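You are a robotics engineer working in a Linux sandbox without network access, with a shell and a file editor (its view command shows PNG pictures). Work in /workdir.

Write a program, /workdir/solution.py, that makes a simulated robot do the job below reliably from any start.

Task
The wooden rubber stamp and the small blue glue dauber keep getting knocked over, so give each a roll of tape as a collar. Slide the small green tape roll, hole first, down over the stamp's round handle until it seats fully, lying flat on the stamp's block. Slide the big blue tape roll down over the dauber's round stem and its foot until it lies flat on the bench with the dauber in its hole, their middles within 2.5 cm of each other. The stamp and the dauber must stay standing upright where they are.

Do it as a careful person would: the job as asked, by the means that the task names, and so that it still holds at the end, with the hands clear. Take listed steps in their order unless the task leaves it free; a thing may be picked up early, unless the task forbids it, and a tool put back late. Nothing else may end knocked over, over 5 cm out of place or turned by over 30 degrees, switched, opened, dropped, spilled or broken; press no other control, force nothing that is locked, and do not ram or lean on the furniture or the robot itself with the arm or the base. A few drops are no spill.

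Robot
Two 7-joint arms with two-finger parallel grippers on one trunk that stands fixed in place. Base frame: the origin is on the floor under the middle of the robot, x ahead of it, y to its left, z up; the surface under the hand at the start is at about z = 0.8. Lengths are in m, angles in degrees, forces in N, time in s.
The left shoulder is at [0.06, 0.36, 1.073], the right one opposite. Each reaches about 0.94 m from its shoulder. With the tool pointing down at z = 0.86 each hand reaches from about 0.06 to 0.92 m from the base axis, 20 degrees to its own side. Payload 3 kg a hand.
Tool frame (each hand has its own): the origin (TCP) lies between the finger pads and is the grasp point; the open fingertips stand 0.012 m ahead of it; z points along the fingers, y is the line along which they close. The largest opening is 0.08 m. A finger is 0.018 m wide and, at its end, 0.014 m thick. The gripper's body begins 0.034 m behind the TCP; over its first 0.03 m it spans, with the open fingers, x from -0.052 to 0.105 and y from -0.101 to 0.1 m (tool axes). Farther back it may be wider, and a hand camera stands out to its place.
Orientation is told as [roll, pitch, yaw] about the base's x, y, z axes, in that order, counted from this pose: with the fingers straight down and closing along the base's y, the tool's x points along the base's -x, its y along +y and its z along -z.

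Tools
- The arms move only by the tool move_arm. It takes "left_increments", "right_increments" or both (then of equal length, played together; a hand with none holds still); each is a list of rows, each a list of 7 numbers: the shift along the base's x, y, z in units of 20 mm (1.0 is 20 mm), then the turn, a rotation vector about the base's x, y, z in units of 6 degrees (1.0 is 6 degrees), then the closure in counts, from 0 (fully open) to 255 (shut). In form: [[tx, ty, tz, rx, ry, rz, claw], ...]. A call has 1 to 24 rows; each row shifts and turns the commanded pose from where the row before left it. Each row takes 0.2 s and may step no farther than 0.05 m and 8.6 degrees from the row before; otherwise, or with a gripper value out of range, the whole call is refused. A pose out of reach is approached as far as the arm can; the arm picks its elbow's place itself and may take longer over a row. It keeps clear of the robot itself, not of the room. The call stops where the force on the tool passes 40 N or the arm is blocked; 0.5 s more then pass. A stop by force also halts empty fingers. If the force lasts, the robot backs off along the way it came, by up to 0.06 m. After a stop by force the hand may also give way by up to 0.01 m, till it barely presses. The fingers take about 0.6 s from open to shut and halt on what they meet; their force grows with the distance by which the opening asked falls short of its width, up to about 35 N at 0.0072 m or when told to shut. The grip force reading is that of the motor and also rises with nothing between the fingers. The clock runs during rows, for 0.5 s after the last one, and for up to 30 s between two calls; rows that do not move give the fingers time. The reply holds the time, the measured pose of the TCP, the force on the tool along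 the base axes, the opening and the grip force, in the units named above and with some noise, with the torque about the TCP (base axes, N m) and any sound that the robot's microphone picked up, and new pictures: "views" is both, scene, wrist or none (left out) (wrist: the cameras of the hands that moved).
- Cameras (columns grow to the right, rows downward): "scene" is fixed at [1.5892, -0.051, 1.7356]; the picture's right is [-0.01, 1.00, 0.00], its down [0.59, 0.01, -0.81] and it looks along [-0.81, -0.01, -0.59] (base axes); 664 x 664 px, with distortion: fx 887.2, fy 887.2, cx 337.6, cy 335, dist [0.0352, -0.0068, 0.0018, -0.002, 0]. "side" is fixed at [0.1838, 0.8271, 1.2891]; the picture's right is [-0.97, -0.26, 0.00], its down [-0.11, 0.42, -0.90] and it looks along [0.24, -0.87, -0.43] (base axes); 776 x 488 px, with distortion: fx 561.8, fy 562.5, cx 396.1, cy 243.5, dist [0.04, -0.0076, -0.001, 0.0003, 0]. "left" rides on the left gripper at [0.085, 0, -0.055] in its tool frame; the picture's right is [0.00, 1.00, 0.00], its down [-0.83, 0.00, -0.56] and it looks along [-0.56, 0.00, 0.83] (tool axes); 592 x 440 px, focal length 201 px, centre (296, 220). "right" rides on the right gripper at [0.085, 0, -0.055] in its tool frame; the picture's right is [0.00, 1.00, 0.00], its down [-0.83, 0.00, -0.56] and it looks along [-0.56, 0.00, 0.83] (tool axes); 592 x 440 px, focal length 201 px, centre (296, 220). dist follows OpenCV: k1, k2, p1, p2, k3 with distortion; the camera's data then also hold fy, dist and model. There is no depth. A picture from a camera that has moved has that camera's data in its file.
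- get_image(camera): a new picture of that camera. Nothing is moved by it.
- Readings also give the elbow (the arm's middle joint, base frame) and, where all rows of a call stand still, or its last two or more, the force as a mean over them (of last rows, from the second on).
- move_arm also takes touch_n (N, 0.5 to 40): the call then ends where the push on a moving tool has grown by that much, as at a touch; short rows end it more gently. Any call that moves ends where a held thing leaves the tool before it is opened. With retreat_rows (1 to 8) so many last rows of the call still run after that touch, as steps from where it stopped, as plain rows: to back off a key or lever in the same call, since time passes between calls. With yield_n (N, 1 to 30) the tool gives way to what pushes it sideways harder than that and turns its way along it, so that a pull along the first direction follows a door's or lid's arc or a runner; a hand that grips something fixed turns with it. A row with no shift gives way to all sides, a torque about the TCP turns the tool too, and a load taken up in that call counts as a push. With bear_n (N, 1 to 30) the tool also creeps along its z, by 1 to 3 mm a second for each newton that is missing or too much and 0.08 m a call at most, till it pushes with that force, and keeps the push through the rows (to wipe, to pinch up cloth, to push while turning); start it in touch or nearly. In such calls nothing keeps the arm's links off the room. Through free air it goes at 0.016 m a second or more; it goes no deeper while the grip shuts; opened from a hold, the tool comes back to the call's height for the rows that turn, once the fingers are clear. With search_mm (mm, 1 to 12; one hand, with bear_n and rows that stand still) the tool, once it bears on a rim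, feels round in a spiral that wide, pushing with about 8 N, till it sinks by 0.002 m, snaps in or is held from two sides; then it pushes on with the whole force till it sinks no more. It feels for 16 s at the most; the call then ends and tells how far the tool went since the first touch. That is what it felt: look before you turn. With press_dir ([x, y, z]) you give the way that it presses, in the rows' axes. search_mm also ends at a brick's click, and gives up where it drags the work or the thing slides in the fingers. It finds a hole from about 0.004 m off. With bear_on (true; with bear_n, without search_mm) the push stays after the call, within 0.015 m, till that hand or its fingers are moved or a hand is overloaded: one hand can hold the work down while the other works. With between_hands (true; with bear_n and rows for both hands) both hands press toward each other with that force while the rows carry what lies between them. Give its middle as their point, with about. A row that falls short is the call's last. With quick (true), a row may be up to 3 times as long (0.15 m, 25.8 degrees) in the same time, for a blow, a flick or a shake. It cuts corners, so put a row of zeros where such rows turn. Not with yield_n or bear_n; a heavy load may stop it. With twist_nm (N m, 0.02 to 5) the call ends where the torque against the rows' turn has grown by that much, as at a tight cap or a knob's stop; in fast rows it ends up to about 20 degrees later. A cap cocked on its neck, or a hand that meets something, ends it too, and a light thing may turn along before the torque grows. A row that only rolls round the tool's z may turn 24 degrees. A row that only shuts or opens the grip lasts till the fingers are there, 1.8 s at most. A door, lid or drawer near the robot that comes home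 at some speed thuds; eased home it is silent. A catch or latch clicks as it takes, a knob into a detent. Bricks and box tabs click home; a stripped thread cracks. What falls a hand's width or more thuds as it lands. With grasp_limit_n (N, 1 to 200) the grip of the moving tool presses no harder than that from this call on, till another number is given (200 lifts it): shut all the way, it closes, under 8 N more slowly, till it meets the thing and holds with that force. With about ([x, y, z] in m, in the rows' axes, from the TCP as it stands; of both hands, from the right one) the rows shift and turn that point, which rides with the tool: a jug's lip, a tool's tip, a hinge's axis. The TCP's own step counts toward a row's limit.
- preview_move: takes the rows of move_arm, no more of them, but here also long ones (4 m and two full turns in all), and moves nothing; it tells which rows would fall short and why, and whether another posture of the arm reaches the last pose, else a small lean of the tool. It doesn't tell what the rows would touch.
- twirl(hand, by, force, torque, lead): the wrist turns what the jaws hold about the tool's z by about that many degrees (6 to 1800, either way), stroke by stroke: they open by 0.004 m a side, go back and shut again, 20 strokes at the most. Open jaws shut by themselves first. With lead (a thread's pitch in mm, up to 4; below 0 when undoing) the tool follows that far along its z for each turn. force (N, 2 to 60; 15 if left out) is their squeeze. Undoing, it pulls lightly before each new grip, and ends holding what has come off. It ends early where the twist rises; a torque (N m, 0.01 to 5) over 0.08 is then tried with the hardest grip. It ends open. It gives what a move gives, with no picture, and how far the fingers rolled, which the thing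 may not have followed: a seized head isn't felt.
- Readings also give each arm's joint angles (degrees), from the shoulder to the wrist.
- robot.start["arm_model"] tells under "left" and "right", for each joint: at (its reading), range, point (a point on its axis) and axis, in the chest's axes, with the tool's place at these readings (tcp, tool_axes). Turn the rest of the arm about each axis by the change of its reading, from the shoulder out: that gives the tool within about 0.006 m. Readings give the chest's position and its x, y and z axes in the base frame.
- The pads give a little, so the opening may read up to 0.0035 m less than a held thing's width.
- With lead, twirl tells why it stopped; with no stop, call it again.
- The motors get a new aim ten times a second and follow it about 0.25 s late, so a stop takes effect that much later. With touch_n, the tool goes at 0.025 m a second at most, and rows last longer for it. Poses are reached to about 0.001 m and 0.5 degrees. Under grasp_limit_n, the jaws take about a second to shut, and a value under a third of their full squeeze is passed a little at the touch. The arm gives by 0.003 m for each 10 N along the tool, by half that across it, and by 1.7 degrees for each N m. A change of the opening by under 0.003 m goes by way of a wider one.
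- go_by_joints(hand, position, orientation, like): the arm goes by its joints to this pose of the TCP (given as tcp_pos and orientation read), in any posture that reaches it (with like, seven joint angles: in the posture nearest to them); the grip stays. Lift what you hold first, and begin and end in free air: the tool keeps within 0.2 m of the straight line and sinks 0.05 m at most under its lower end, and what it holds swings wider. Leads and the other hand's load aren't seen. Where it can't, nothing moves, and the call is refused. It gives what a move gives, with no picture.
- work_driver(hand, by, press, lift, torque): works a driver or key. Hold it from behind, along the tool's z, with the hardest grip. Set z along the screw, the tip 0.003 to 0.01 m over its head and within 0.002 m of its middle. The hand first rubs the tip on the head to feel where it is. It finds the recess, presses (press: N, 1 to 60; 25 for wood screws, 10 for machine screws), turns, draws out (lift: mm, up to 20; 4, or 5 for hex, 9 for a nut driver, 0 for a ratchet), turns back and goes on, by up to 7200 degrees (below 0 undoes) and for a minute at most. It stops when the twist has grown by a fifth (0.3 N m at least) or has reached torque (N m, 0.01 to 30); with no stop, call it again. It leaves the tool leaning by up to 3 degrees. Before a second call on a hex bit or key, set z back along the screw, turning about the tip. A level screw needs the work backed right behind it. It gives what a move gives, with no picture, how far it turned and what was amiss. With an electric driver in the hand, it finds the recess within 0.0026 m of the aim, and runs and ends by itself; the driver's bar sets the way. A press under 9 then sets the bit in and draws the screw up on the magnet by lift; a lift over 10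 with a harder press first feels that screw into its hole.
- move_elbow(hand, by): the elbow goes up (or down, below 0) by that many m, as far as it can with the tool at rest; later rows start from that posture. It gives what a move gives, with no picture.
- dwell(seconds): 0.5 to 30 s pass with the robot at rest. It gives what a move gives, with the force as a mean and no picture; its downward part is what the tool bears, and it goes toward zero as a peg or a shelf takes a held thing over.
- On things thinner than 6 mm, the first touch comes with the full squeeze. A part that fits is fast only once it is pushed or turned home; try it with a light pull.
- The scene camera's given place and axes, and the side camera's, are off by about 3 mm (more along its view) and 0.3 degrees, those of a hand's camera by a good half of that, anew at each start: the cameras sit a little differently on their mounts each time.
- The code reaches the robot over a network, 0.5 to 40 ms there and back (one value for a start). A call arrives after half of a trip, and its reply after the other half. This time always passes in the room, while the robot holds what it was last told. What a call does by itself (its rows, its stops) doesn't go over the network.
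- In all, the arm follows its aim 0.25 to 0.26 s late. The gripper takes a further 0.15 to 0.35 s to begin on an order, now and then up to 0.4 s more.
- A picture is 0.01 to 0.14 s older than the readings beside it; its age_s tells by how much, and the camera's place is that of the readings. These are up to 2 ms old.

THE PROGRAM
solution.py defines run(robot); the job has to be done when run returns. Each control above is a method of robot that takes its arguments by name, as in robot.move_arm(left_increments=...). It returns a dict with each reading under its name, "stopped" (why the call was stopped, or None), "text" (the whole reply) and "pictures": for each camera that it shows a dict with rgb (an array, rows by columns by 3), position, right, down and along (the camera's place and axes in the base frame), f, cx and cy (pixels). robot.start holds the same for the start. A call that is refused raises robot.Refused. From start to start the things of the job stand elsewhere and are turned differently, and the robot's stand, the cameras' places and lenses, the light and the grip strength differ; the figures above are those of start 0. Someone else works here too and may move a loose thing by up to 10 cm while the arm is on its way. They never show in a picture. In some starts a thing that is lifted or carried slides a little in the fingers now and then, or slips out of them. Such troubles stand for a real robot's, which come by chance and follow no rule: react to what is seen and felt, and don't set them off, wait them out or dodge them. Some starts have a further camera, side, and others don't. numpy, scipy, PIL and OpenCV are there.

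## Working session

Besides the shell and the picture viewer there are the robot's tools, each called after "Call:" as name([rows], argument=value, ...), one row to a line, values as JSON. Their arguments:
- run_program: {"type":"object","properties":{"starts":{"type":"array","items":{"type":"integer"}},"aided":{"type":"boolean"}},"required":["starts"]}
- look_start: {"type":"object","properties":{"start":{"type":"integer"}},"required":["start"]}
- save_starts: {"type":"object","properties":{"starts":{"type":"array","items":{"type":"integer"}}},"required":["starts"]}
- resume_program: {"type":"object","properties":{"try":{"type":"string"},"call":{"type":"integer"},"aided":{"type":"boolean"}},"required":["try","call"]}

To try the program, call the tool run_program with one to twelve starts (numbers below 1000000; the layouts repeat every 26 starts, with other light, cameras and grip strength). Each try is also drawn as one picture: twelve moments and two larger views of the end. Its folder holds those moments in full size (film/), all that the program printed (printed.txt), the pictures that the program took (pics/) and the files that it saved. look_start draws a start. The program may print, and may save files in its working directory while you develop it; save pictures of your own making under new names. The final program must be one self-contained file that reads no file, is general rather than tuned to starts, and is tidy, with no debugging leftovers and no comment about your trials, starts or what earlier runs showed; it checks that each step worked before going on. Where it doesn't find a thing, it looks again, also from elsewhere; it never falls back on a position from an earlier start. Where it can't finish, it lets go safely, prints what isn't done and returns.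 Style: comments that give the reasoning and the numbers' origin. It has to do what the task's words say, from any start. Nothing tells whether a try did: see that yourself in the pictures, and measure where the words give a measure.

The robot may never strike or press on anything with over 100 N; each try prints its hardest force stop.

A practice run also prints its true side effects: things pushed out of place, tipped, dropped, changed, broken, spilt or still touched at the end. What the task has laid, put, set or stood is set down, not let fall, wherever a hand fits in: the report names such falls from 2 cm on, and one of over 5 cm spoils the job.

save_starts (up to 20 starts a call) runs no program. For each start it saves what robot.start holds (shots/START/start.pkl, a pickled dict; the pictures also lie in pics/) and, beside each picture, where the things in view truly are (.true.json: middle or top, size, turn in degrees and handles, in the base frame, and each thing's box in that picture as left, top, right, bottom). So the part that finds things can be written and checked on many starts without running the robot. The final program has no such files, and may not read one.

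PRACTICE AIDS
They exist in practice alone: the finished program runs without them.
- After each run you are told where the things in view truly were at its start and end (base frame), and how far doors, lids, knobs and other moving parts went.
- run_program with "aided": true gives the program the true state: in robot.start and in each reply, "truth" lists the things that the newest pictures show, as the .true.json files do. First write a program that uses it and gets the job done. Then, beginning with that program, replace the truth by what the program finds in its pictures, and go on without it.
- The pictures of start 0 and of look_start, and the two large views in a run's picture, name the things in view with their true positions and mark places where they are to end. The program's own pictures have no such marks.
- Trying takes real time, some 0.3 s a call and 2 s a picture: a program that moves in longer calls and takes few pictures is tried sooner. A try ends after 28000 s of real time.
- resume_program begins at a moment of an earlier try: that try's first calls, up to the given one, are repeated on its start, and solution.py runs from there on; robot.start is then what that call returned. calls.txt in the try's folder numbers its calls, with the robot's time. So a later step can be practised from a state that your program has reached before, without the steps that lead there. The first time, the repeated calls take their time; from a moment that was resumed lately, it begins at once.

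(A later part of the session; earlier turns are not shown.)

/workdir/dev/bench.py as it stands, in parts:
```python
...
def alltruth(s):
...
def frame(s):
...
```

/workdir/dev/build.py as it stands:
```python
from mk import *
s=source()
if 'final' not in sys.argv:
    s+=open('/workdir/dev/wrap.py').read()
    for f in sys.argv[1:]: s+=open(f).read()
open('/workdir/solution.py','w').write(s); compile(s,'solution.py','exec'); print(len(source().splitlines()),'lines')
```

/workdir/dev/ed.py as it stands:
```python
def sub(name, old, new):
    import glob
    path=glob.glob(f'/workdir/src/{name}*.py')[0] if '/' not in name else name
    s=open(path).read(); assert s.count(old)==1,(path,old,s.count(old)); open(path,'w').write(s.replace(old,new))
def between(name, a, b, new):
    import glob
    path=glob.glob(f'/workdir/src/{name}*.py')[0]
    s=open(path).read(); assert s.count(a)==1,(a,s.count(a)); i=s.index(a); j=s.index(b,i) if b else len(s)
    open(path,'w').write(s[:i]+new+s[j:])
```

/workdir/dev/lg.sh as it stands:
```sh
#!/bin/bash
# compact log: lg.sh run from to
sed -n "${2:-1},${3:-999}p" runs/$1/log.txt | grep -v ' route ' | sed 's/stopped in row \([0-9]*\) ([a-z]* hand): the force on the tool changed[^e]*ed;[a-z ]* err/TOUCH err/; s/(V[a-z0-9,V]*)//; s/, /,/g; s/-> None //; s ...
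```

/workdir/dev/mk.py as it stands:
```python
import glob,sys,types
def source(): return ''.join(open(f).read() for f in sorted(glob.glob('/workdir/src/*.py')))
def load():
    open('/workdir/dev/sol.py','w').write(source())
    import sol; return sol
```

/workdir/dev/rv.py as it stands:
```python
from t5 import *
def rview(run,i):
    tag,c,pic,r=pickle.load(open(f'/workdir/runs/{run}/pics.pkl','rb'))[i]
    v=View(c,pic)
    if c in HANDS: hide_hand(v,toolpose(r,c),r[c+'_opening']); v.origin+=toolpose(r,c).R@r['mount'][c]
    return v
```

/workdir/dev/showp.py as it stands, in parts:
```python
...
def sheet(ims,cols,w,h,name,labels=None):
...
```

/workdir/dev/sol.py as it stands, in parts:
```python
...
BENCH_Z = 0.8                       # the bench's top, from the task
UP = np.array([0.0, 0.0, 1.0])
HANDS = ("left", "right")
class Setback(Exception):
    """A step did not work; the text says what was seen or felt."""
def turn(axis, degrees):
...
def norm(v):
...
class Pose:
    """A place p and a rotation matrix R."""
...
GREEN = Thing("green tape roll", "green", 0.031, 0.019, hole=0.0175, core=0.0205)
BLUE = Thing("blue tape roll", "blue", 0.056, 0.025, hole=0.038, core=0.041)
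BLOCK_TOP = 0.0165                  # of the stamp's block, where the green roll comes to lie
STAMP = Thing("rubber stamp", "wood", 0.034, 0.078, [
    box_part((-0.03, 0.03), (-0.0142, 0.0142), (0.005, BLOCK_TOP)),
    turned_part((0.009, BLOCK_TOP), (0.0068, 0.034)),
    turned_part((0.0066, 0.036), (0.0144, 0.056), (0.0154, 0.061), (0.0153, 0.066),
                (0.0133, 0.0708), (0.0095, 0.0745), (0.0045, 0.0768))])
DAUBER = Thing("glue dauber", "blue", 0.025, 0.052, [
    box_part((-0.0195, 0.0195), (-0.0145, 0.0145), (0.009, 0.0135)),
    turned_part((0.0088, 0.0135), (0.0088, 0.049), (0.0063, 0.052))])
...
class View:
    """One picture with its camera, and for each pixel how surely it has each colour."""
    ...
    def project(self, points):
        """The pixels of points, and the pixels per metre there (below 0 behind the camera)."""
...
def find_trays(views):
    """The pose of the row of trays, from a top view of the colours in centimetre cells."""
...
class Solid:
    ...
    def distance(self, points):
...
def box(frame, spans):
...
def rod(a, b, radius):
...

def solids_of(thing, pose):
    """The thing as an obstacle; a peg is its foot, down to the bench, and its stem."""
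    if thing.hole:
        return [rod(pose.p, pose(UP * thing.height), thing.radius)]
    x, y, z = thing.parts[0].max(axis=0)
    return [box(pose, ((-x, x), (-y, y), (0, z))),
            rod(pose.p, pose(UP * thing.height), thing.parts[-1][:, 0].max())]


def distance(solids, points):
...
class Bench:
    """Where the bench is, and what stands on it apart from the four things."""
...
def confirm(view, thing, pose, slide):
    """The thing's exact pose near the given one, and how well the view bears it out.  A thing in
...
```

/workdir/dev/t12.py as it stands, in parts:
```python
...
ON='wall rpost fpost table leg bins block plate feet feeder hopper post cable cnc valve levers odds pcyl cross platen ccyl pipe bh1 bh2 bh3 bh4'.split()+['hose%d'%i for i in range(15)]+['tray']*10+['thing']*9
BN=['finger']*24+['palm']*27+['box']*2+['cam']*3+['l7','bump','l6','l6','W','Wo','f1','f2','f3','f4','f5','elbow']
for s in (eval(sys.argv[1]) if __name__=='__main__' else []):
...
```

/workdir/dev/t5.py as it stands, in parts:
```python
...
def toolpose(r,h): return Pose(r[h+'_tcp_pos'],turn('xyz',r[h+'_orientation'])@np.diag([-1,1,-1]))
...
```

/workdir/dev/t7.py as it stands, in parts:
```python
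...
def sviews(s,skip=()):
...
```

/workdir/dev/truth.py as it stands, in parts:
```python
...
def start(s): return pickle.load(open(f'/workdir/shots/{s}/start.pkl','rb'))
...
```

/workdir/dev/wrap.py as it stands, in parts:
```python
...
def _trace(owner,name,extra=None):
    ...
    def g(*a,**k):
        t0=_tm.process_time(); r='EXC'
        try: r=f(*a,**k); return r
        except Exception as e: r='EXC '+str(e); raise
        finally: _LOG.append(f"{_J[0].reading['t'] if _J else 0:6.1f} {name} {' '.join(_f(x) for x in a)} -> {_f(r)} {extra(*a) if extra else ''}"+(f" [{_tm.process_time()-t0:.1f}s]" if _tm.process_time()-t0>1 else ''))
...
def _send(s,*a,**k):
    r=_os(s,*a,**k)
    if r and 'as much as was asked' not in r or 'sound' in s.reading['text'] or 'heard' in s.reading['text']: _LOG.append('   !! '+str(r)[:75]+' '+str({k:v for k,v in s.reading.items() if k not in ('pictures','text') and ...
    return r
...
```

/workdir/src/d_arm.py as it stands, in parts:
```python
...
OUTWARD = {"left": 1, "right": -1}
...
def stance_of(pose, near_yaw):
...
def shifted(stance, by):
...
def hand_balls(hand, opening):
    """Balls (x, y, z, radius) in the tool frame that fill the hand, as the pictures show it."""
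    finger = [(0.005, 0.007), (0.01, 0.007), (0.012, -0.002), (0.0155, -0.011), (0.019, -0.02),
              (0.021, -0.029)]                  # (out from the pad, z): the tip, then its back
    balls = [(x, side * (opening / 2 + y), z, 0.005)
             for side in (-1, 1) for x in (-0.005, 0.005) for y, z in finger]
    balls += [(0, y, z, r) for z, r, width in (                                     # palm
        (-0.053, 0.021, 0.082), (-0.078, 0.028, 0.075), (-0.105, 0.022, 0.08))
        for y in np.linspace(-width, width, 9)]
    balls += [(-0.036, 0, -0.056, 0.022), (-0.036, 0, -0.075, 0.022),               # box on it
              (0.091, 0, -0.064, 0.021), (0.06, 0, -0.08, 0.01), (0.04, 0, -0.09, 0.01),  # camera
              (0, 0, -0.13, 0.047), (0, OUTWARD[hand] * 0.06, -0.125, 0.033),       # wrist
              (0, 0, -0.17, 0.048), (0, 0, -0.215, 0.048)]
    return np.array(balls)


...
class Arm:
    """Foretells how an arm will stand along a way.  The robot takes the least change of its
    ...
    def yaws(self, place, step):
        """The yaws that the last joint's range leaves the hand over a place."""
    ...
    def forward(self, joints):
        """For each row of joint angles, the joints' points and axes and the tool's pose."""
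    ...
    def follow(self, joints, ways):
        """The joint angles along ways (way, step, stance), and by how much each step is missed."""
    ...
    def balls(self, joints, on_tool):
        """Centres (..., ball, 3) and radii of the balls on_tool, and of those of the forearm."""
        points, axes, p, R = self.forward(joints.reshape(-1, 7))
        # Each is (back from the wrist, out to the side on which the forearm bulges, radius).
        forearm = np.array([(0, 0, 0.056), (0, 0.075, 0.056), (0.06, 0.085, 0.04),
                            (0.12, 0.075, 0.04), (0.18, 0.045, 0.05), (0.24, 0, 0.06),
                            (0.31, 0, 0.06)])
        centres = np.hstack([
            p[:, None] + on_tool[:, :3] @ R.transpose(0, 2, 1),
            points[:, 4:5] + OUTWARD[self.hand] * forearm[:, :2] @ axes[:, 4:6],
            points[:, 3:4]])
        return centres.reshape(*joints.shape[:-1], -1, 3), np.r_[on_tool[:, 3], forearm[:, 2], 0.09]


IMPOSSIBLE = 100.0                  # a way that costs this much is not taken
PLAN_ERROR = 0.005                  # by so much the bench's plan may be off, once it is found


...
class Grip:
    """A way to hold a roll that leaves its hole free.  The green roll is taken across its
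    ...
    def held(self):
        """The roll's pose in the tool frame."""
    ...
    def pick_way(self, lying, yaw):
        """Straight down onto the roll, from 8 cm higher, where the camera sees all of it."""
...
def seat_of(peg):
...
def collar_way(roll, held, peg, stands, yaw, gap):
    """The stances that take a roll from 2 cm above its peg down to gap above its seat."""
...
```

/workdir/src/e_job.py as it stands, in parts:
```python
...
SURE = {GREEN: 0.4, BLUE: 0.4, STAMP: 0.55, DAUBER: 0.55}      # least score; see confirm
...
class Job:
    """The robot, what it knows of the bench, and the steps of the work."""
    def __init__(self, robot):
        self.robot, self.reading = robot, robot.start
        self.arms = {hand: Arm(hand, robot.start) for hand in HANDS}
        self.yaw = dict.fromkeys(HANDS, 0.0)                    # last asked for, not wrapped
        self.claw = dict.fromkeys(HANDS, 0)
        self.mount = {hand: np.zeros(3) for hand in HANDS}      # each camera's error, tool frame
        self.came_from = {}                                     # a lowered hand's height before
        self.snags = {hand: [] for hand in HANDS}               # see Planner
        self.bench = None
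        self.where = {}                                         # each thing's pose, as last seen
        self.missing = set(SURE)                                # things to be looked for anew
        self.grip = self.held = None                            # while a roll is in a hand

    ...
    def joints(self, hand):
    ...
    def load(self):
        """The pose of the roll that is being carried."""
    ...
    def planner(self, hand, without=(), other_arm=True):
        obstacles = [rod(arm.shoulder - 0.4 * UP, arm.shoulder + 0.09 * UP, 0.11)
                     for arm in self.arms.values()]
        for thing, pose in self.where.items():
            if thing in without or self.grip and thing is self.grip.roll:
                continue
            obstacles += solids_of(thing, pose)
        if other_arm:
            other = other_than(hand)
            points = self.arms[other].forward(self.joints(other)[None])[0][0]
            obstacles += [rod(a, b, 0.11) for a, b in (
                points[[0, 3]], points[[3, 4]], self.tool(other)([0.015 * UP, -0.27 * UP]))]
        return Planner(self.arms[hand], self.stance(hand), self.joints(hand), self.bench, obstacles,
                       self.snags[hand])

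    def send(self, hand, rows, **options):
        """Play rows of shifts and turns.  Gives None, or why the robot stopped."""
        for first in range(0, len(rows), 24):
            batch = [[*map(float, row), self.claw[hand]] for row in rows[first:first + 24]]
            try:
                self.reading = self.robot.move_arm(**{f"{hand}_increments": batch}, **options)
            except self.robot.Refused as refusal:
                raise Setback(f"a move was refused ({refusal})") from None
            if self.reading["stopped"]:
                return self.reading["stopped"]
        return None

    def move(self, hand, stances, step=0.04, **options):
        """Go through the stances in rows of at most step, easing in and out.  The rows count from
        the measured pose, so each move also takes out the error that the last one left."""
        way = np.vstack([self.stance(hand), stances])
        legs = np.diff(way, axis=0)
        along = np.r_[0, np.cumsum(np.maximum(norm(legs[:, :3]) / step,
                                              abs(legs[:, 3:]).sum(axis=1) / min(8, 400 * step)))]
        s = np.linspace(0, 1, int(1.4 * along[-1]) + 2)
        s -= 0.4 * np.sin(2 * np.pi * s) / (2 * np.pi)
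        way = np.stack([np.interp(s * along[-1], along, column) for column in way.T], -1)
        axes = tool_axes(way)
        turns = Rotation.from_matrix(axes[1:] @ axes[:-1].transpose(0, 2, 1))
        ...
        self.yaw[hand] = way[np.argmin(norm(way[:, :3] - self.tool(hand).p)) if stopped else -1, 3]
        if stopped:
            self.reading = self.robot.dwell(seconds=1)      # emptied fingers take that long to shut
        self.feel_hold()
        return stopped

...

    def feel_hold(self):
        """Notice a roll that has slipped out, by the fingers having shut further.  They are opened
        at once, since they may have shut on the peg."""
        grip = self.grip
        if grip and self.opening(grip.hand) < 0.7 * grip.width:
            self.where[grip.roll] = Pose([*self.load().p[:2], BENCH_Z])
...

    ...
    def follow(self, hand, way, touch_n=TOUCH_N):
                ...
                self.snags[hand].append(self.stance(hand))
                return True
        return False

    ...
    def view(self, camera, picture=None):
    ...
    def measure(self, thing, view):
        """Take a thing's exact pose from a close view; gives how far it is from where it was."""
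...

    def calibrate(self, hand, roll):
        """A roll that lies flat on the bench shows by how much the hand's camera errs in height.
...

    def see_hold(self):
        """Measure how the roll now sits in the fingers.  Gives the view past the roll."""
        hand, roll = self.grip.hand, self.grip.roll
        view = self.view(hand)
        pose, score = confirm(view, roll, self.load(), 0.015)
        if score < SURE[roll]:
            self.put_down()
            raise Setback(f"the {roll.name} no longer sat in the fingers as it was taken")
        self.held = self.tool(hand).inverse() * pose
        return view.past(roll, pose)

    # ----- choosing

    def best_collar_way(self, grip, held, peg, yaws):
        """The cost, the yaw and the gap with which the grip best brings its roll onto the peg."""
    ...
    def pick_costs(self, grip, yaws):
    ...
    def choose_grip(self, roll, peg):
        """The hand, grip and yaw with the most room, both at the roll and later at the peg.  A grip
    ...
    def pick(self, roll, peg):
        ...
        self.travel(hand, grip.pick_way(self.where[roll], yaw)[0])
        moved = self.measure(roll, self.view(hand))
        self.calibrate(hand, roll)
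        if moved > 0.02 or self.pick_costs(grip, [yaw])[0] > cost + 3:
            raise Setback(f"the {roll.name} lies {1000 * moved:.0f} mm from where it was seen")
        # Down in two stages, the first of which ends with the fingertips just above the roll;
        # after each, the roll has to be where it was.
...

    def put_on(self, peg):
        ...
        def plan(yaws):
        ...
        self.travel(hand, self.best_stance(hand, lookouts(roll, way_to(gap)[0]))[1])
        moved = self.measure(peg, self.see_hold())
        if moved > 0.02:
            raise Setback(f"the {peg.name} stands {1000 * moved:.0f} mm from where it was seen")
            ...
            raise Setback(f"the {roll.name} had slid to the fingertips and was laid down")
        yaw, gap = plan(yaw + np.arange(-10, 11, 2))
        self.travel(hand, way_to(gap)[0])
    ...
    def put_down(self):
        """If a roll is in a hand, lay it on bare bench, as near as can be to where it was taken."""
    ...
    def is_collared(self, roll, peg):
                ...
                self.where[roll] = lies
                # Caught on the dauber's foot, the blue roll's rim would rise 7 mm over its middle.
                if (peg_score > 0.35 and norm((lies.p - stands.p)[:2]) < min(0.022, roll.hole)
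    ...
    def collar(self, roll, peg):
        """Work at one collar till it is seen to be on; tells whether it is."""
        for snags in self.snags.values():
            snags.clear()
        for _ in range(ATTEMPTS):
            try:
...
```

```bash
cd /workdir; grep -n -E '^ *[0-9]+.* 11[0-3]\.' runs/011_start18/calls.txt | cut -c1-300; cat > dev/z12.py <<'EOF'
from rv import *
from t12 import ON,BN,start,frame
from ov import wire
P=pickle.load(open('/workdir/runs/011_start18/pics.pkl','rb')); st=P[0][3]; A=Arm('left',st); R,o=frame(18); F=Pose(o,R); B=Bench(F,Pose([.62,.138,.8]))
for i in (23,24,26,27): print(P[i][0],P[i][3]['left_joint angles'],P[i][3]['left_elbow'])
print(np.degrees(A.low).round(),np.degrees(A.high).round())
r=P[26][3]; s0=stance_of(toolpose(r,'left'),-210); W=np.array([[shifted(s0,-UP*z) for z in np.arange(0,.065,.01)]])
path,miss=A.follow(np.radians(r['left_joint angles']),W); C,rad=A.balls(path,hand_balls('left',.06)); D=np.array([x.distance(C[0])-rad for x in B.clutter])
for k in range(len(W[0])):
    E=D[:,k,-12:]; print(round(W[0,k,2],3),[(BN[-12+j],ON[E[:,j].argmin()],round(E[:,j].min()*1e3)) for j in range(12) if E[:,j].min()<.04])
v=rview('011_start18',0); im=cv2.imread('/workdir/runs/011_start18/film/06_112s.png')[...,::-1]; print(im.shape)
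im=cv2.resize(im,(664,664)); S=3.2; off=np.array([0,330]); im=cv2.resize(im[330:630,:330],None,fx=S,fy=S,interpolation=cv2.INTER_CUBIC).copy()
uv,sc=v.project(C[0,5,-12:])
for p,s,q in zip(uv,sc,rad[-12:]): cv2.circle(im,tuple(((p-off)*S).astype(int).tolist()),int(q*s*S),(0,255,255),1,cv2.LINE_AA)
cv2.imwrite('/workdir/dev/s.jpg',im[...,::-1])
EOF
python3 dev/z12.py; grep '113.3 move' runs/011_start18/log.txt | cut -c150-
```

```text
59:59 111.7 s move_arm
60:60 113.3 s dwell
t99.5 [-9.2, 62.2, 45.2, 81.8, -52.4, 11.8, -175.8] [0.3709, 0.3523, 1.1712]
t104.3 [9.7, 67.7, 31.2, 58.3, -53.2, 18.4, -154.3] [0.367, 0.2628, 1.1271]
t107.0 [12.3, 69.0, 25.0, 57.6, -57.4, 11.4, -146.9] [0.3656, 0.2562, 1.1164]
t118.3 [11.2, 69.2, 27.4, 56.6, -55.3, 11.2, -149.1] [0.3685, 0.2596, 1.1191]
[-164.  -99. -164.   36. -164.  -33. -209.] [164.  99. 164. 174. 164. 179. 119.]
0.898 [('bump', 'hose5', 10)]
0.888 [('bump', 'hose5', 10)]
0.878 [('bump', 'hose6', 10)]
0.867 [('bump', 'hose6', 10)]
0.857 [('bump', 'hose6', 10), ('W', 'tray', 38)]
0.847 [('bump', 'hose6', 10), ('W', 'tray', 28)]
0.837 [('bump', 'hose6', 11), ('W', 'tray', 18)]
(400, 640, 3)
de); the com err[4.9, 0.3, 19.6] F[0.4, 0.3, -0.6] o0.0594 
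```

View /workdir/dev/s.jpg

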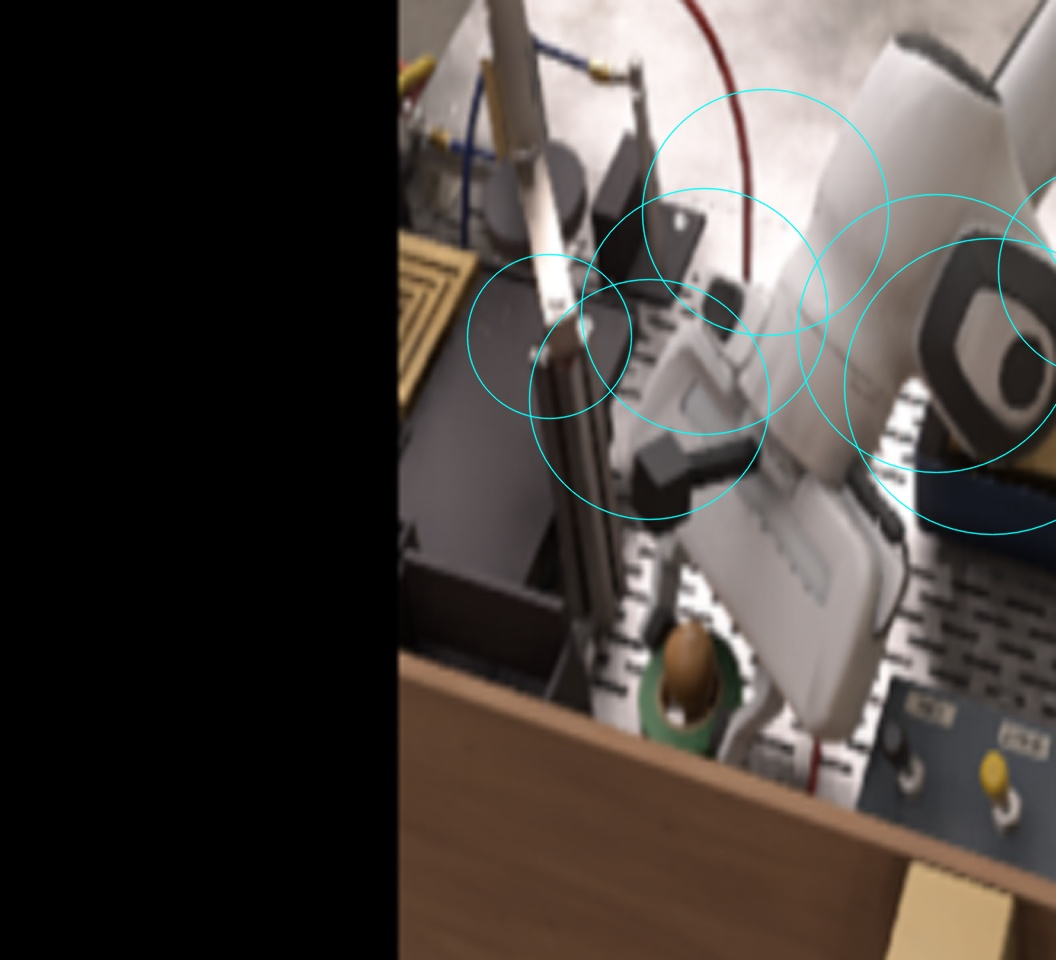

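```bash
cd /workdir; cat > dev/x2.py <<'EOF'
def _main(robot):
    r=robot.start
    for k in range(30):
        r=robot.move_arm(left_increments=[[0,0,-.75 if k<2 else -.1,0,0,0,255]])
        if 'leant' in r['text'] or r['stopped'] or abs(r['left_force'][2])>3: break
    print(r['left_tcp_pos'],r['left_orientation'],r['left_joint angles'],r['left_force'],r['stopped'],[k for k in r if 'lean' in k])
    for c in ('scene','side'):
        try: _PICS.append(('a',c,robot.get_image(camera=c)['pictures'][c],{k:x for k,x in r.items() if k!='pictures'}))
        except Exception as e: print(c,'none')
EOF
python3 dev/build.py dev/x2.py
```

```text
1394 lines
```

Call:
resume_program(try="011_start18", call=58)

```text
start 18: the program ran to its end; ended at 114 s after 9 calls; force stops 0; side effects: insulating tape is still touched; blank box is still touched; picture: runs/012_start18/film.png
truly, at the start (base frame, m): insulating tape middle [0.525, -0.172, 0.809], turned -64.0 degrees; rubber stamp middle [0.84, -0.079, 0.839], turned 145.0 degrees; masking tape middle [0.406, 0.361, 0.812], turned -90.0 degrees; steel bench top top [0.688, 0.125, 0.8], turned -90.0 degrees; press platen middle [0.701, -0.243, 0.946], slid to -0.0 (shut 0.0, open 0.07); clamp pad middle [0.577, -0.334, 0.83], slid to -0.0 (shut 0.0, open 0.03); cork pad middle [0.615, 0.348, 0.811], turned -90.0 degrees; cork pad middle [0.616, 0.346, 0.808], turned -93.0 degrees; grooved pine coaster middle [0.719, -0.365, 0.864], turned -90.0 degrees; pine blank middle [0.619, 0.195, 0.834], turned -89.0 degrees; cork pad middle [0.616, 0.349, 0.805], turned -88.0 degrees; green cork tray middle [0.615, 0.348, 0.809], turned -90.0 degrees; pine blank middle [0.62, 0.197, 0.822], turned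 -91.0 degrees; pine blank middle [0.62, 0.195, 0.81], turned -88.0 degrees; pine blank middle [0.622, 0.08, 0.834], turned -88.0 degrees; grooved pine coaster middle [0.605, 0.488, 0.806], turned -82.0 degrees
truly, at the end (base frame, m): insulating tape middle [0.841, -0.078, 0.839], turned -75.0 degrees; rubber stamp middle [0.84, -0.079, 0.839], turned 145.0 degrees; masking tape middle [0.406, 0.361, 0.812], turned -90.0 degrees; steel bench top top [0.688, 0.125, 0.8], turned -90.0 degrees; black vacuum lever middle [0.863, 0.065, 0.883], turned to -25.0 degrees (shut -25.0, open 25.0); thin grey plastic shim middle [0.947, -0.175, 0.857], turned -90.0 degrees; safety goggles middle [1.022, 0.058, 0.837], turned -83.0 degrees; yellow clamp lever middle [0.863, 0.125, 0.883], turned to -25.0 degrees (shut -25.0, open 25.0); press platen middle [0.701, -0.243, 0.946], slid to -0.0 (shut 0.0, open 0.07); red press lever middle [0.863, 0.185, 0.883], turned to -25.0 degrees (shut -25.0, open 25.0); pine blank middle [0.622, 0.08, 0.834], turned -88.0 degrees; pine blank middle [0.621, 0.08, 0.822], turned -88.0 degrees; cork glue pot middle [0.743, 0.173, 0.815], turned -90.0 degrees; pine blank middle [0.622, 0.08, 0.81], turned -90.0 degrees; blue parts box middle [0.62, 0.138, 0.822], turned -90.0 degrees; grooved pine coaster middle [0.719, -0.365, 0.864], turned -90.0 degrees
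truly, parts that move: press platen slides from 0 (shut) to 70 (open) mm: -0 at the start, -0 to -0 on the way, -0 at the end; clamp pad slides from 0 (shut) to 30 (open) mm: -0 at the start, -0 to -0 on the way, -0 at the end; black vacuum lever turns from -25 (shut) to 25 (open) degrees: -25 at the start, -25 to -25 on the way, -25 at the end; fittings drawer slides from 0 (shut) to 340 (open) mm: 0 at the start, 0 to 0 on the way, 0 at the end; transfer pusher slides from 0 (shut) to 122 (open) mm: -0 at the start, -0 to -0 on the way, -0 at the end; packing drawer slides from 0 (shut) to 340 (open) mm: 0 at the start, 0 to 0 on the way, 0 at the end; yellow clamp lever turns from -25 (shut) to 25 (open) degrees: -25 at the start, -25 to -25 on the way, -25 at the end; red press lever turns from -25 (shut) to 25 (open) degrees: -25 at the start, -25 to -25 on the way, -25 at the end
[0.8365, -0.0751, 0.8515] [1.9, 49.3, 151.1] [12.9, 76.1, 25.4, 52.0, -56.2, 8.9, -148.7] [-0.7, -0.5, -0.3] None ['the left forearm leant on something, up to 5 N']
```

```bash
cd /workdir; cat > dev/z12.py <<'EOF'
from rv import *
from t12 import ON,BN,start,frame
np.set_printoptions(precision=3,suppress=True)
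st=start(18); A=Arm('left',st); P=pickle.load(open('/workdir/runs/012_start18/pics.pkl','rb')); r=P[0][3]
q=np.radians(r['left_joint angles']); pts,ax,p,R=A.forward(q[None]); print(np.c_[pts[0],ax[0]],p)
C,rad=A.balls(q[None],hand_balls('left',.06)); print(np.c_[C[0,-12:],rad[-12:]])
ims=[]
for _,c,pic,_ in P:
    v=View(c,pic); at,sc=v.project(pts[0,4]); s=640/(.55*sc); M=np.array([[s,0,320-s*at[0]],[0,s,320-s*at[1]]])
    im=cv2.warpAffine((255*(pic['rgb']/255)**.75).astype('u1'),M,(640,640),flags=cv2.INTER_CUBIC)
    uv,scs=v.project(C[0,-12:])
    for u,k,rr in zip(uv,scs,rad[-12:]): cv2.circle(im,tuple(((u-at)*s+320).astype(int).tolist()),int(rr*k*s),(0,255,255),1,cv2.LINE_AA)
    ims.append(im)
sheet(ims,2,640,640,'/workdir/dev/s.jpg')
EOF
python3 dev/z12.py
```

```text
[[ 0.06   0.36   1.073  0.     0.    -1.   ]
 [ 0.06   0.36   1.073  0.223  0.975 -0.   ]
 [ 0.359  0.291  1.149 -0.946  0.217 -0.24 ]
 [ 0.369  0.253  1.077  0.302  0.857 -0.416]
 [ 0.683  0.07   0.928 -0.674  0.501  0.543]
 [ 0.683  0.07   0.928  0.729  0.574  0.374]
 [ 0.772 -0.036  0.916 -0.646  0.395  0.653]] [[ 0.837 -0.075  0.851]]
[[ 0.753 -0.024  0.936  0.047]
 [ 0.726 -0.077  0.934  0.033]
 [ 0.727 -0.008  0.962  0.048]
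 [ 0.698  0.01   0.991  0.048]
 [ 0.683  0.07   0.928  0.056]
 [ 0.738  0.113  0.956  0.056]
 [ 0.705  0.149  0.993  0.04 ]
 [ 0.657  0.173  1.021  0.04 ]
 [ 0.595  0.186  1.043  0.05 ]
 [ 0.521  0.19   1.058  0.06 ]
 [ 0.474  0.225  1.096  0.06 ]
 [ 0.369  0.253  1.077  0.09 ]]
```

View /workdir/dev/s.jpg

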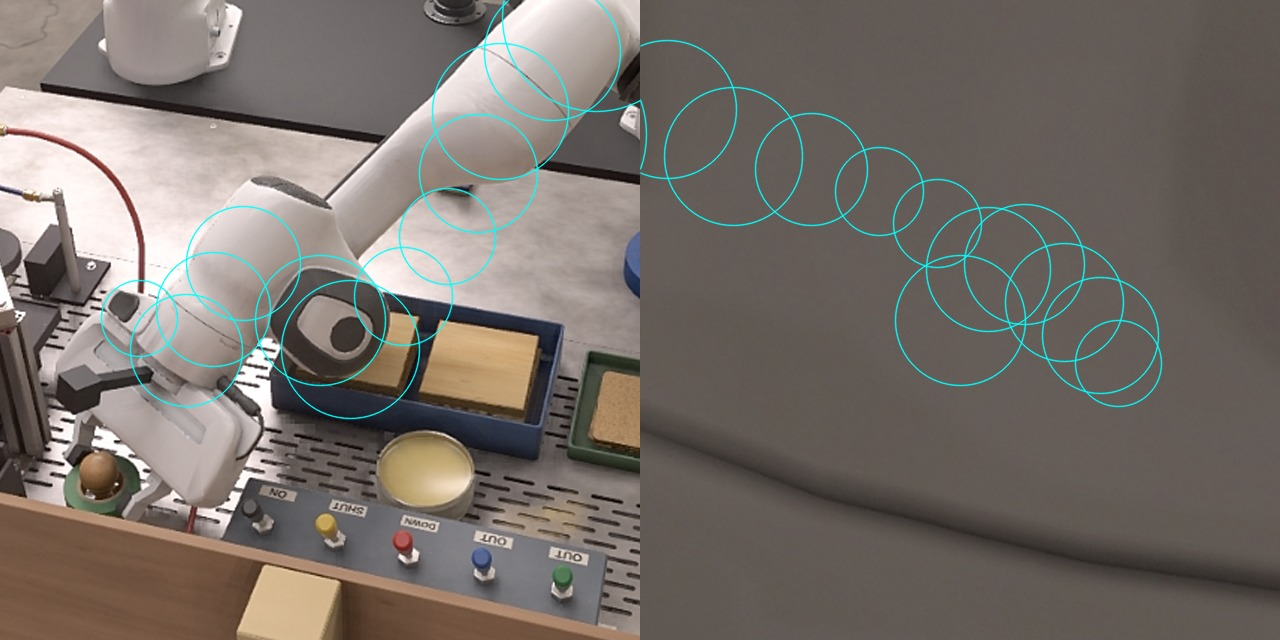

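```bash
cd /workdir/dev; python3 - <<'EOF'
from ed import *
between('d','''        # Each is (back from the wrist''','''

IMPOSSIBLE''','''        # Each is (back along the forearm, out to the side on which it bulges, share of the way to
        # the hand's axis, radius).  The arms are alike, but count their fifth joints oppositely.
        forearm = np.array([(0, 0, 0.5, 0.052), (0, 0, 0, 0.058), (0, 0.04, 0, 0.058),
                            (0, 0.078, 0, 0.058), (0.06, 0.085, 0, 0.045), (0.12, 0.075, 0, 0.042),
                            (0.18, 0.045, 0, 0.05), (0.24, 0, 0, 0.06), (0.31, 0, 0, 0.06)])
        wrist = points[:, 4]
        spans = np.stack([OUTWARD[self.hand] * axes[:, 4], -axes[:, 5],
                          p - 0.21 * R[:, :, 2] - wrist], axis=1)
        centres = np.hstack([p[:, None] + on_tool[:, :3] @ R.transpose(0, 2, 1),
                             wrist[:, None] + forearm[:, :3] @ spans, points[:, 3:4]])
        # The force sensor doesn't feel what the forearm meets, so that keeps 8 mm farther off.
        radii = np.r_[on_tool[:, 3], forearm[:, 3] + 0.008, 0.1]
        return centres.reshape(*joints.shape[:-1], -1, 3), radii
''')
sub('d','(0, 0, -0.17, 0.048), (0, 0, -0.215, 0.048)]','(0, 0, -0.17, 0.048), (0, 0, -0.21, 0.05), (0, 0, -0.255, 0.055)]')
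sub('/workdir/dev/t12.py',"'l6','l6','W','Wo',","'l6','l6','l6top','waist','W','Wm','Wo',")
EOF
cd ..; cat > dev/z13.py <<'EOF'
from rv import *
from t12 import start
ims=[]
def add(st,r,c,pic,h,w=.5):
    A=Arm(h,st); q=np.radians(r[h+'_joint angles']); pts=A.forward(q[None])[0]; C,rad=A.balls(q[None],hand_balls(h,r[h+'_opening']))
    v=View(c,pic); at,sc=v.project(toolpose(r,h)([0,0,-.19])); s=500/(w*sc); M=np.array([[s,0,250-s*at[0]],[0,s,250-s*at[1]]])
    if not(60<at[0]<pic['rgb'].shape[1]-60 and 90<at[1]<440): return
    im=cv2.warpAffine(pic['rgb'],M,(500,500),flags=cv2.INTER_CUBIC); uv,scs=v.project(C[0,51:])
    for u,k,rr in zip(uv,scs,rad[51:]): cv2.circle(im,tuple(((u-at)*s+250).astype(int).tolist()),int(abs(rr*k*s)),(0,255,255),1,cv2.LINE_AA)
    cv2.putText(im,h,(5,20),0,.6,(255,255,0)); ims.append(im); return 1
P=pickle.load(open('/workdir/runs/012_start18/pics.pkl','rb')); add(start(18),P[0][3],'scene',P[0][2],'left')
P=pickle.load(open('/workdir/runs/010_start0/pics.pkl','rb'))
for i in (6,9): add(start(0),P[i][3],P[i][1],P[i][2],'right')
P=pickle.load(open('/workdir/runs/008_start1/pics.pkl','rb'))
for i in (12,): add(start(1),P[i][3],P[i][1],P[i][2],'right')
for h in HANDS:
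  for s in range(3,40):
    st=start(s)
    if add(st,st,'scene',st['pictures']['scene'],h): break
sheet(ims,3,500,500,'/workdir/dev/s.jpg')
EOF
python3 dev/z13.py
```

```text
(no output)
```

View /workdir/dev/s.jpg

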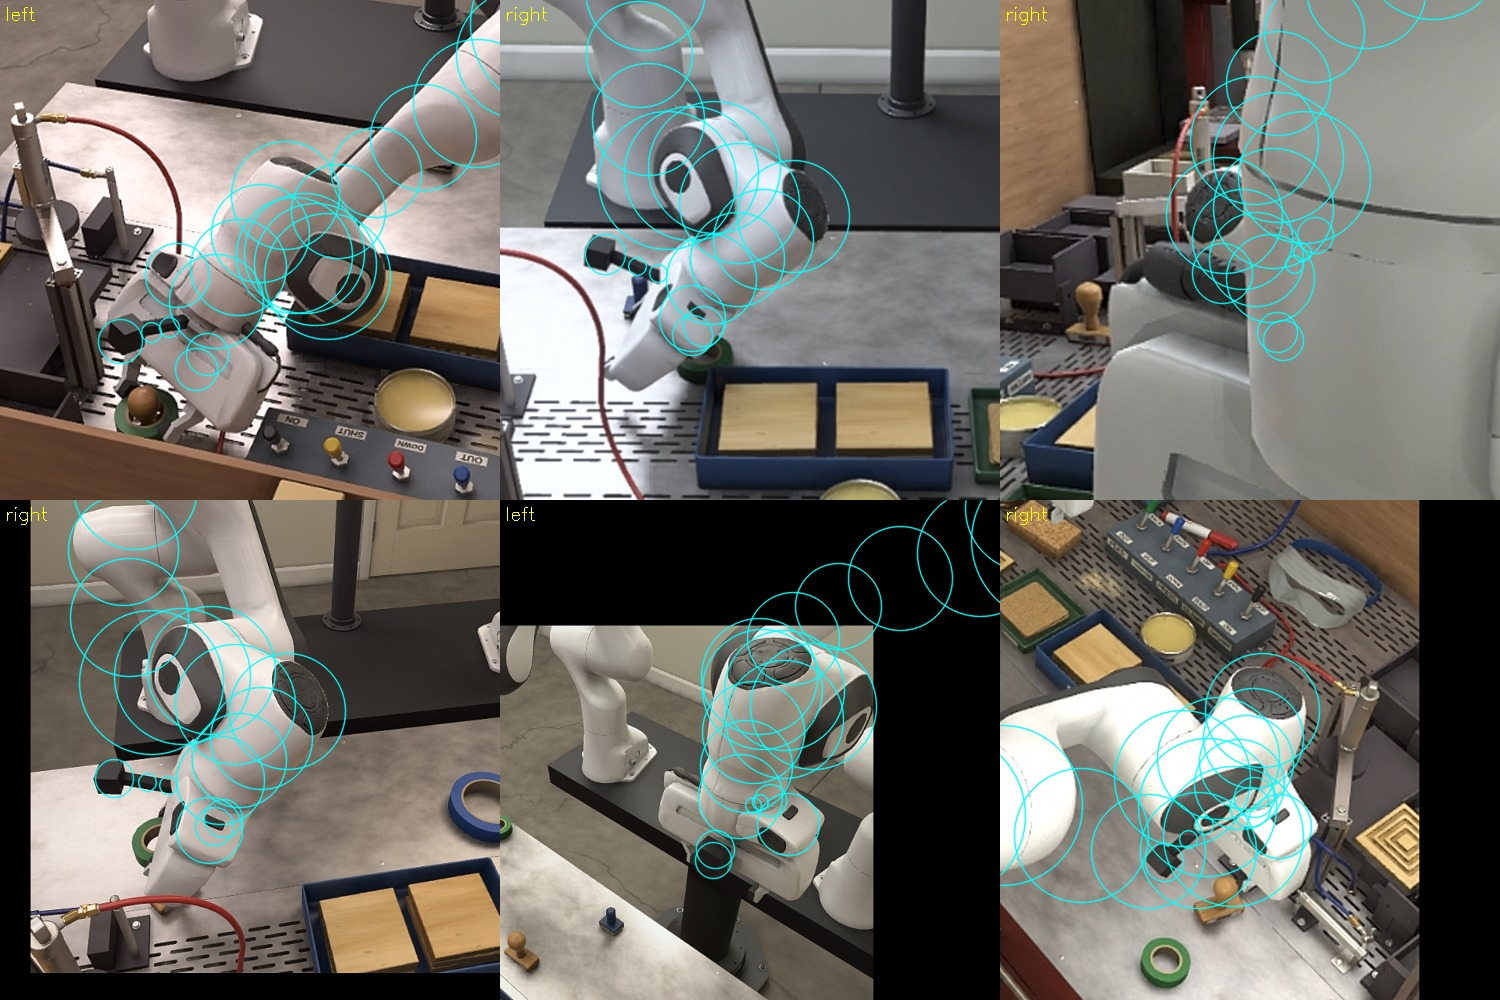

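```bash
cd /workdir/dev; python3 - <<'EOF'
from ed import *
sub('d','radius).  The arms are alike, but count their fifth joints oppositely.','radius).  The two arms count these joints in opposite senses.')
sub('d','''        wrist = points[:, 4]
        spans = np.stack([OUTWARD[self.hand] * axes[:, 4], -axes[:, 5],
                          p - 0.21 * R[:, :, 2] - wrist], axis=1)
''','''        wrist, sense = points[:, 4], OUTWARD[self.hand]
        spans = np.stack([sense * axes[:, 4], -sense * axes[:, 5], p - 0.21 * R[:, :, 2] - wrist], 1)
''')
EOF
cd ..; sed -i "s/^sheet(ims,3,500,500/sheet([ims[i] for i in (1,3,5)],3,400,400/" dev/z13.py; python3 dev/z13.py
cat > dev/t13.py <<'EOF'
from t12 import *
from multiprocessing import Pool
class FR:
    def __init__(s,st): s.start=st
def mkjob(s):
    st=start(s); T=alltruth(s); R,o=frame(s); tr,_=find_trays(sviews(s)); J=Job(FR(st)); J.bench=Bench(Pose(o,R),tr)
    T.setdefault('blue glue dauber',dict(centre=[.319,.103,.826] if s==18 else [.4,.1,.826],yaw=90))
    J.where={th:Pose(np.array(T[n]['centre'])-th.middle,turn('z',0 if th.hole else T[n]['yaw'])) for n,th in NM.items()}; return J
def limit(J,g,W,ex,op):
    pl=J.planner(g.hand,ex,False); A=pl.arm; q=A.follow(pl.joints,np.linspace(pl.stance,W[:1],14,axis=1))[0][:,-1]; path,_=A.follow(q,W[None]); C,r=A.balls(path,hand_balls(g.hand,op))
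    D=np.array([x.distance(C[0])-r for x in pl.obstacles]).min(1); j,k=np.unravel_index(D.argmin(),D.shape); return f'{(ON+["thing"]*9)[j]}-{BN[k]} {D.min()*1e3:.0f}' if D.min()<.025 else ''
def one(s):
    J=mkjob(s); out=f'{s}'
    for roll,peg in ((GREEN,STAMP),(BLUE,DAUBER)):
        g,y,c=J.choose_grip(roll,peg); l,y2,gap=J.best_collar_way(g,g.held(),peg,J.arms[g.hand].yaws(J.where[peg].p,5))
        out+=f' | {g.hand[0]}{g.lean} y{y:.0f} c{c:.1f} {limit(J,g,g.pick_way(J.where[roll],y),[roll],g.opening)} > y{y2:.0f} c{l:.1f} g{gap*1e3:.0f} '+limit(J,g,collar_way(roll,g.held(),peg,J.where[peg],y2,gap),[roll,peg],g.loose)
        J.where[GREEN]=Pose(J.where[STAMP].p+UP*BLOCK_TOP)
    return out
if __name__=='__main__':
    cv2.setNumThreads(1)
    for o in Pool(2).map(one,eval(sys.argv[1])): print(o)
EOF
export OMP_NUM_THREADS=1 OPENBLAS_NUM_THREADS=1; python3 dev/t13.py "range(26)"
```

```text
0 | r45 y81 c2.0 tray-palm 15 > y102 c17.1 g0 rpost-cam 3 | l0 y36 c0.2  > y-76 c0.2 g0 
1 | r35 y34 c0.8 tray-box 21 > y87 c0.3 g0  | l0 y-6 c0.2  > y0 c0.1 g0 
2 | r45 y-64 c1.0  > y-94 c0.3 g0  | r0 y78 c0.3  > y83 c0.2 g0 
3 | r45 y-73 c1.0  > y161 c0.5 g0  | r0 y68 c0.2  > y88 c0.2 g0 
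4 | r45 y92 c1.0 thing-l7 23 > y-29 c0.2 g0  | r0 y42 c0.2  > y38 c0.2 g0 
5 | r45 y-11 c0.9  > y139 c0.4 g0  | l0 y9 c0.2  > y12 c0.2 g0 
6 | r45 y-94 c1.1  > y154 c0.5 g0  | l0 y17 c0.3  > y-48 c0.2 g0 
7 | r0 y18 c0.4  > y8 c0.2 g9  | l0 y3 c0.1  > y-86 c0.2 g0 
8 | r45 y-45 c0.9 thing-l7 23 > y134 c0.4 g0  | l0 y21 c0.2  > y-38 c0.2 g0 
9 | r25 y93 c0.5  > y146 c3.2 g9 tray-box 15 | r0 y23 c0.3  > y31 c0.2 g0 
10 | l45 y-140 c1.1 thing-finger 23 > y-174 c0.7 g0 block-palm 25 | l0 y-13 c0.2  > y-42 c0.1 g0 
11 | r25 y29 c1.5  > y105 c1.6 g9  | r0 y65 c0.2  > y85 c0.3 g0 
12 | r12 y164 c0.4  > y-86 c2.2 g9 tray-finger 15 | r0 y23 c0.2  > y54 c0.2 g0 
13 | r45 y147 c1.8 plate-finger 17 > y-58 c0.2 g0  | l0 y27 c0.2  > y-35 c0.2 g0 
14 | l45 y-217 c1.3  > y-162 c0.5 g0  | l0 y15 c0.2  > y-39 c0.2 g0 
15 | r45 y-24 c1.0  > y96 c0.3 g0  | l0 y14 c0.1  > y-31 c0.1 g0 
16 | r45 y123 c1.2  > y176 c0.5 g0  | r0 y161 c0.5  > y142 c0.5 g0 
17 | r12 y89 c0.3  > y94 c3.1 g9 tray-finger 16 | l0 y-4 c0.2  > y-74 c0.3 g0 
18 | l35 y-199 c0.9 plate-finger 23 > y-214 c7.2 g0 levers-palm 12 | r0 y19 c0.3  > y46 c0.2 g0 
19 | r45 y29 c1.0  > y104 c0.3 g0  | l0 y3 c0.2  > y26 c0.2 g0 
20 | r25 y-20 c4.4 thing-box 8 > y54 c17.6 g24 hose9-finger 5 | l0 y63 c0.2  > y-72 c0.3 g0 
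21 | r45 y2 c0.9  > y115 c3.1 g0 levers-bump 17 | l0 y44 c0.2  > y-27 c0.2 g0 
22 | r-12 y54 c0.2  > y20 c6.7 g9 bh1-box 7 | r0 y90 c0.3  > y85 c0.2 g0 
23 | r12 y6 c0.1  > y176 c2.0 g9  | r0 y33 c0.3  > y40 c0.1 g0 
24 | r45 y3 c0.9  > y110 c0.4 g0  | l0 y31 c0.2  > y-62 c0.2 g0 
25 | r12 y6 c0.1  > y134 c1.4 g9  | l0 y9 c0.2  > y-13 c0.1 g0 
```

View /workdir/dev/s.jpg

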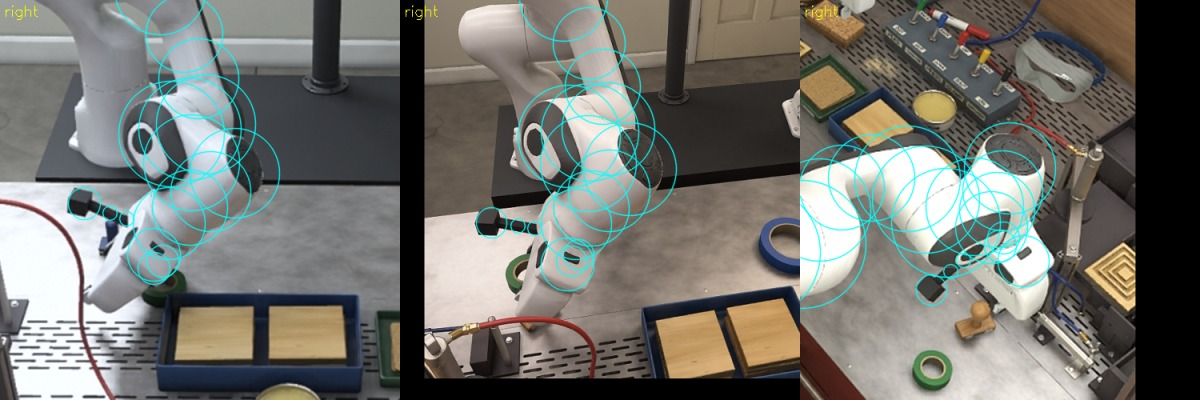

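```bash
cd /workdir/dev; python3 - <<'EOF'
from ed import *
sub('c','''def solids_of(thing, pose):
    """The thing as an obstacle; a peg is its foot, down to the bench, and its stem."""
    if thing.hole:
        return [rod(pose.p, pose(UP * thing.height), thing.radius)]
    x, y, z = thing.parts[0].max(axis=0)
    return [box(pose, ((-x, x), (-y, y), (0, z))),
            rod(pose.p, pose(UP * thing.height), thing.parts[-1][:, 0].max())]
''','''def solids_of(thing, pose, margin):
    """The thing as an obstacle; a peg is its stem and its foot, down to the bench."""
    stem = rod(pose.p, pose(UP * (thing.height + margin)), thing.parts[-1][:, 0].max() + margin)
    x, y, z = thing.parts[0].max(axis=0) + margin
    return [stem] if thing.hole else [stem, box(pose, ((-x, x), (-y, y), (0, z)))]
''')
sub('e','''            obstacles += solids_of(thing, pose)
''','''            # The other pair gets a wide berth: it would topple before a touch is felt.
            obstacles += solids_of(thing, pose, 0.0 if thing in self.pair else 0.008)
''')
sub('e','''        self.grip = self.held = None ''','''        self.pair = ()                                          # the roll and peg being worked on
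        self.grip = self.held = None ''')
sub('e','''        for snags in self.snags.values():
            snags.clear()
''','''        self.pair, self.snags = (roll, peg), {hand: [] for hand in HANDS}
''')
sub('e','''            if self.reading["stopped"]:
                return self.reading["stopped"]
        return None
''','''            if self.reading["stopped"] or "leant on" in self.reading["text"]:
                return True
        return False
''')
sub('e','Gives None, or why the robot stopped."""','Tells whether the hand or the arm met something."""')
sub('e','''        if stopped:
            self.reading = self.robot.dwell(seconds=1)      # emptied fingers take that long to shut
        self.feel_hold()
''','''        self.feel_hold(in_doubt=stopped)
''')
sub('e','''    def feel_hold(self):
        """Notice a roll that has slipped out, by the fingers having shut further.  They are opened
        at once, since they may have shut on the peg."""
        grip = self.grip
''','''    def feel_hold(self, in_doubt):
        """Notice a roll that has slipped out, by the fingers having shut further; in doubt they get
        the time to.  They are then opened at once, since they may have shut on the peg."""
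        grip = self.grip
        if grip and in_doubt:
            self.reading = self.robot.dwell(seconds=0.5)
''')
sub('e','''        if score < SURE[roll]:
            self.put_down()
''','''        if score < SURE[roll]:
            self.feel_hold(in_doubt=True)
            self.put_down()
''')
sub('e','''        moved = self.measure(roll, self.view(hand))
        self.calibrate(hand, roll)
        if moved > 0.02 or self.pick_costs(grip, [yaw])[0] > cost + 3:
            raise Setback(f"the {roll.name} lies {1000 * moved:.0f} mm from where it was seen")
''','''        view = self.view(hand)
        moved = self.measure(roll, view)
        if moved > 0.02:
            raise Setback(f"the {roll.name} lies {1000 * moved:.0f} mm from where it was seen")
        self.calibrate(hand, roll)
        self.measure_neighbours(roll, view)
        if self.pick_costs(grip, [yaw])[0] > cost + 3:
            raise Setback(f"there is less room at the {roll.name} than it seemed from afar")
''')
sub('e','''        moved = self.measure(peg, self.see_hold())
''','''        view = self.see_hold()
        moved = self.measure(peg, view)
''')
sub('e','''        yaw, gap = plan(yaw + np.arange''','''        self.measure_neighbours(roll, view)
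        yaw, gap = plan(yaw + np.arange''')
sub('e','''    def calibrate(self''','''    def measure_neighbours(self, roll, view):
        """Take better poses of the other things that a close view happens to show well."""
        for thing, before in self.where.items():
            if thing is not roll and norm(before.p - view.origin) < 0.3:
                pose, score = confirm(view, thing, before, 0.015)
                if score > 0.7:
                    self.where[thing] = pose

    def calibrate(self''')
between('e','''                # Caught on the dauber's foot''','''                    return True''','''                # Caught on the dauber's foot, the blue roll would tilt by 8 degrees; tipped off the
                # stamp's block, the green one by 35 (its tilt is seen to about 8 from above).
                if (peg_score > 0.35 and norm((lies.p - stands.p)[:2]) < min(0.022, roll.hole)
                        and lies.tilt < (5 if roll is BLUE else 17)
                        and abs(lies.p[2] - BENCH_Z - seat_of(peg)) < 0.012):
''')
sub('/workdir/dev/wrap.py',"""    if r and 'as much as was asked' not in r or""","""    r0=r; r=r and (s.reading['stopped'] or 'LEANT')
    if r and ('as much as was asked' not in r or 'leant' in s.reading['text']) or""")
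sub('/workdir/dev/wrap.py',"""    return r
Job.send""","""    return r0
Job.send""")
EOF
sed -i 's/; s\/-> None \/\//; s\/-> None \/\/; s\/-> False err\/err\/; s\/-> True err\/TOUCH err\//' lg.sh; cd ..; python3 dev/build.py
cat > dev/ev.sh <<'EOF'
#!/bin/bash
# one line of notable events per run
for d in runs/$1*; do r=${d#runs/}; echo "$r: $(grep -o 'Grip([a-z]*,[-0-9]*' $d/log.txt | sed 's/Grip(\(.\)[a-z]*,/\1/' | tr '\n' ' ') touches $(grep -c 'True err' $d/log.txt) looks $(grep -c ' look_at' $d/log.txt) minconf $(grep '\.confirm' $d/log.txt | sed 's/.*,\([-0-9.e]*\))$/\1/' | sort -g | head -3 | tr '\n' ' ') glimpse $(grep '\.glimpse' $d/log.txt | awk '{print $NF}' | sort -g | head -1) $(grep '!!' $d/log.txt | grep -v 'held thing' | cut -c1-200)"; done
EOF
chmod +x dev/ev.sh
```

```text
1412 lines
```

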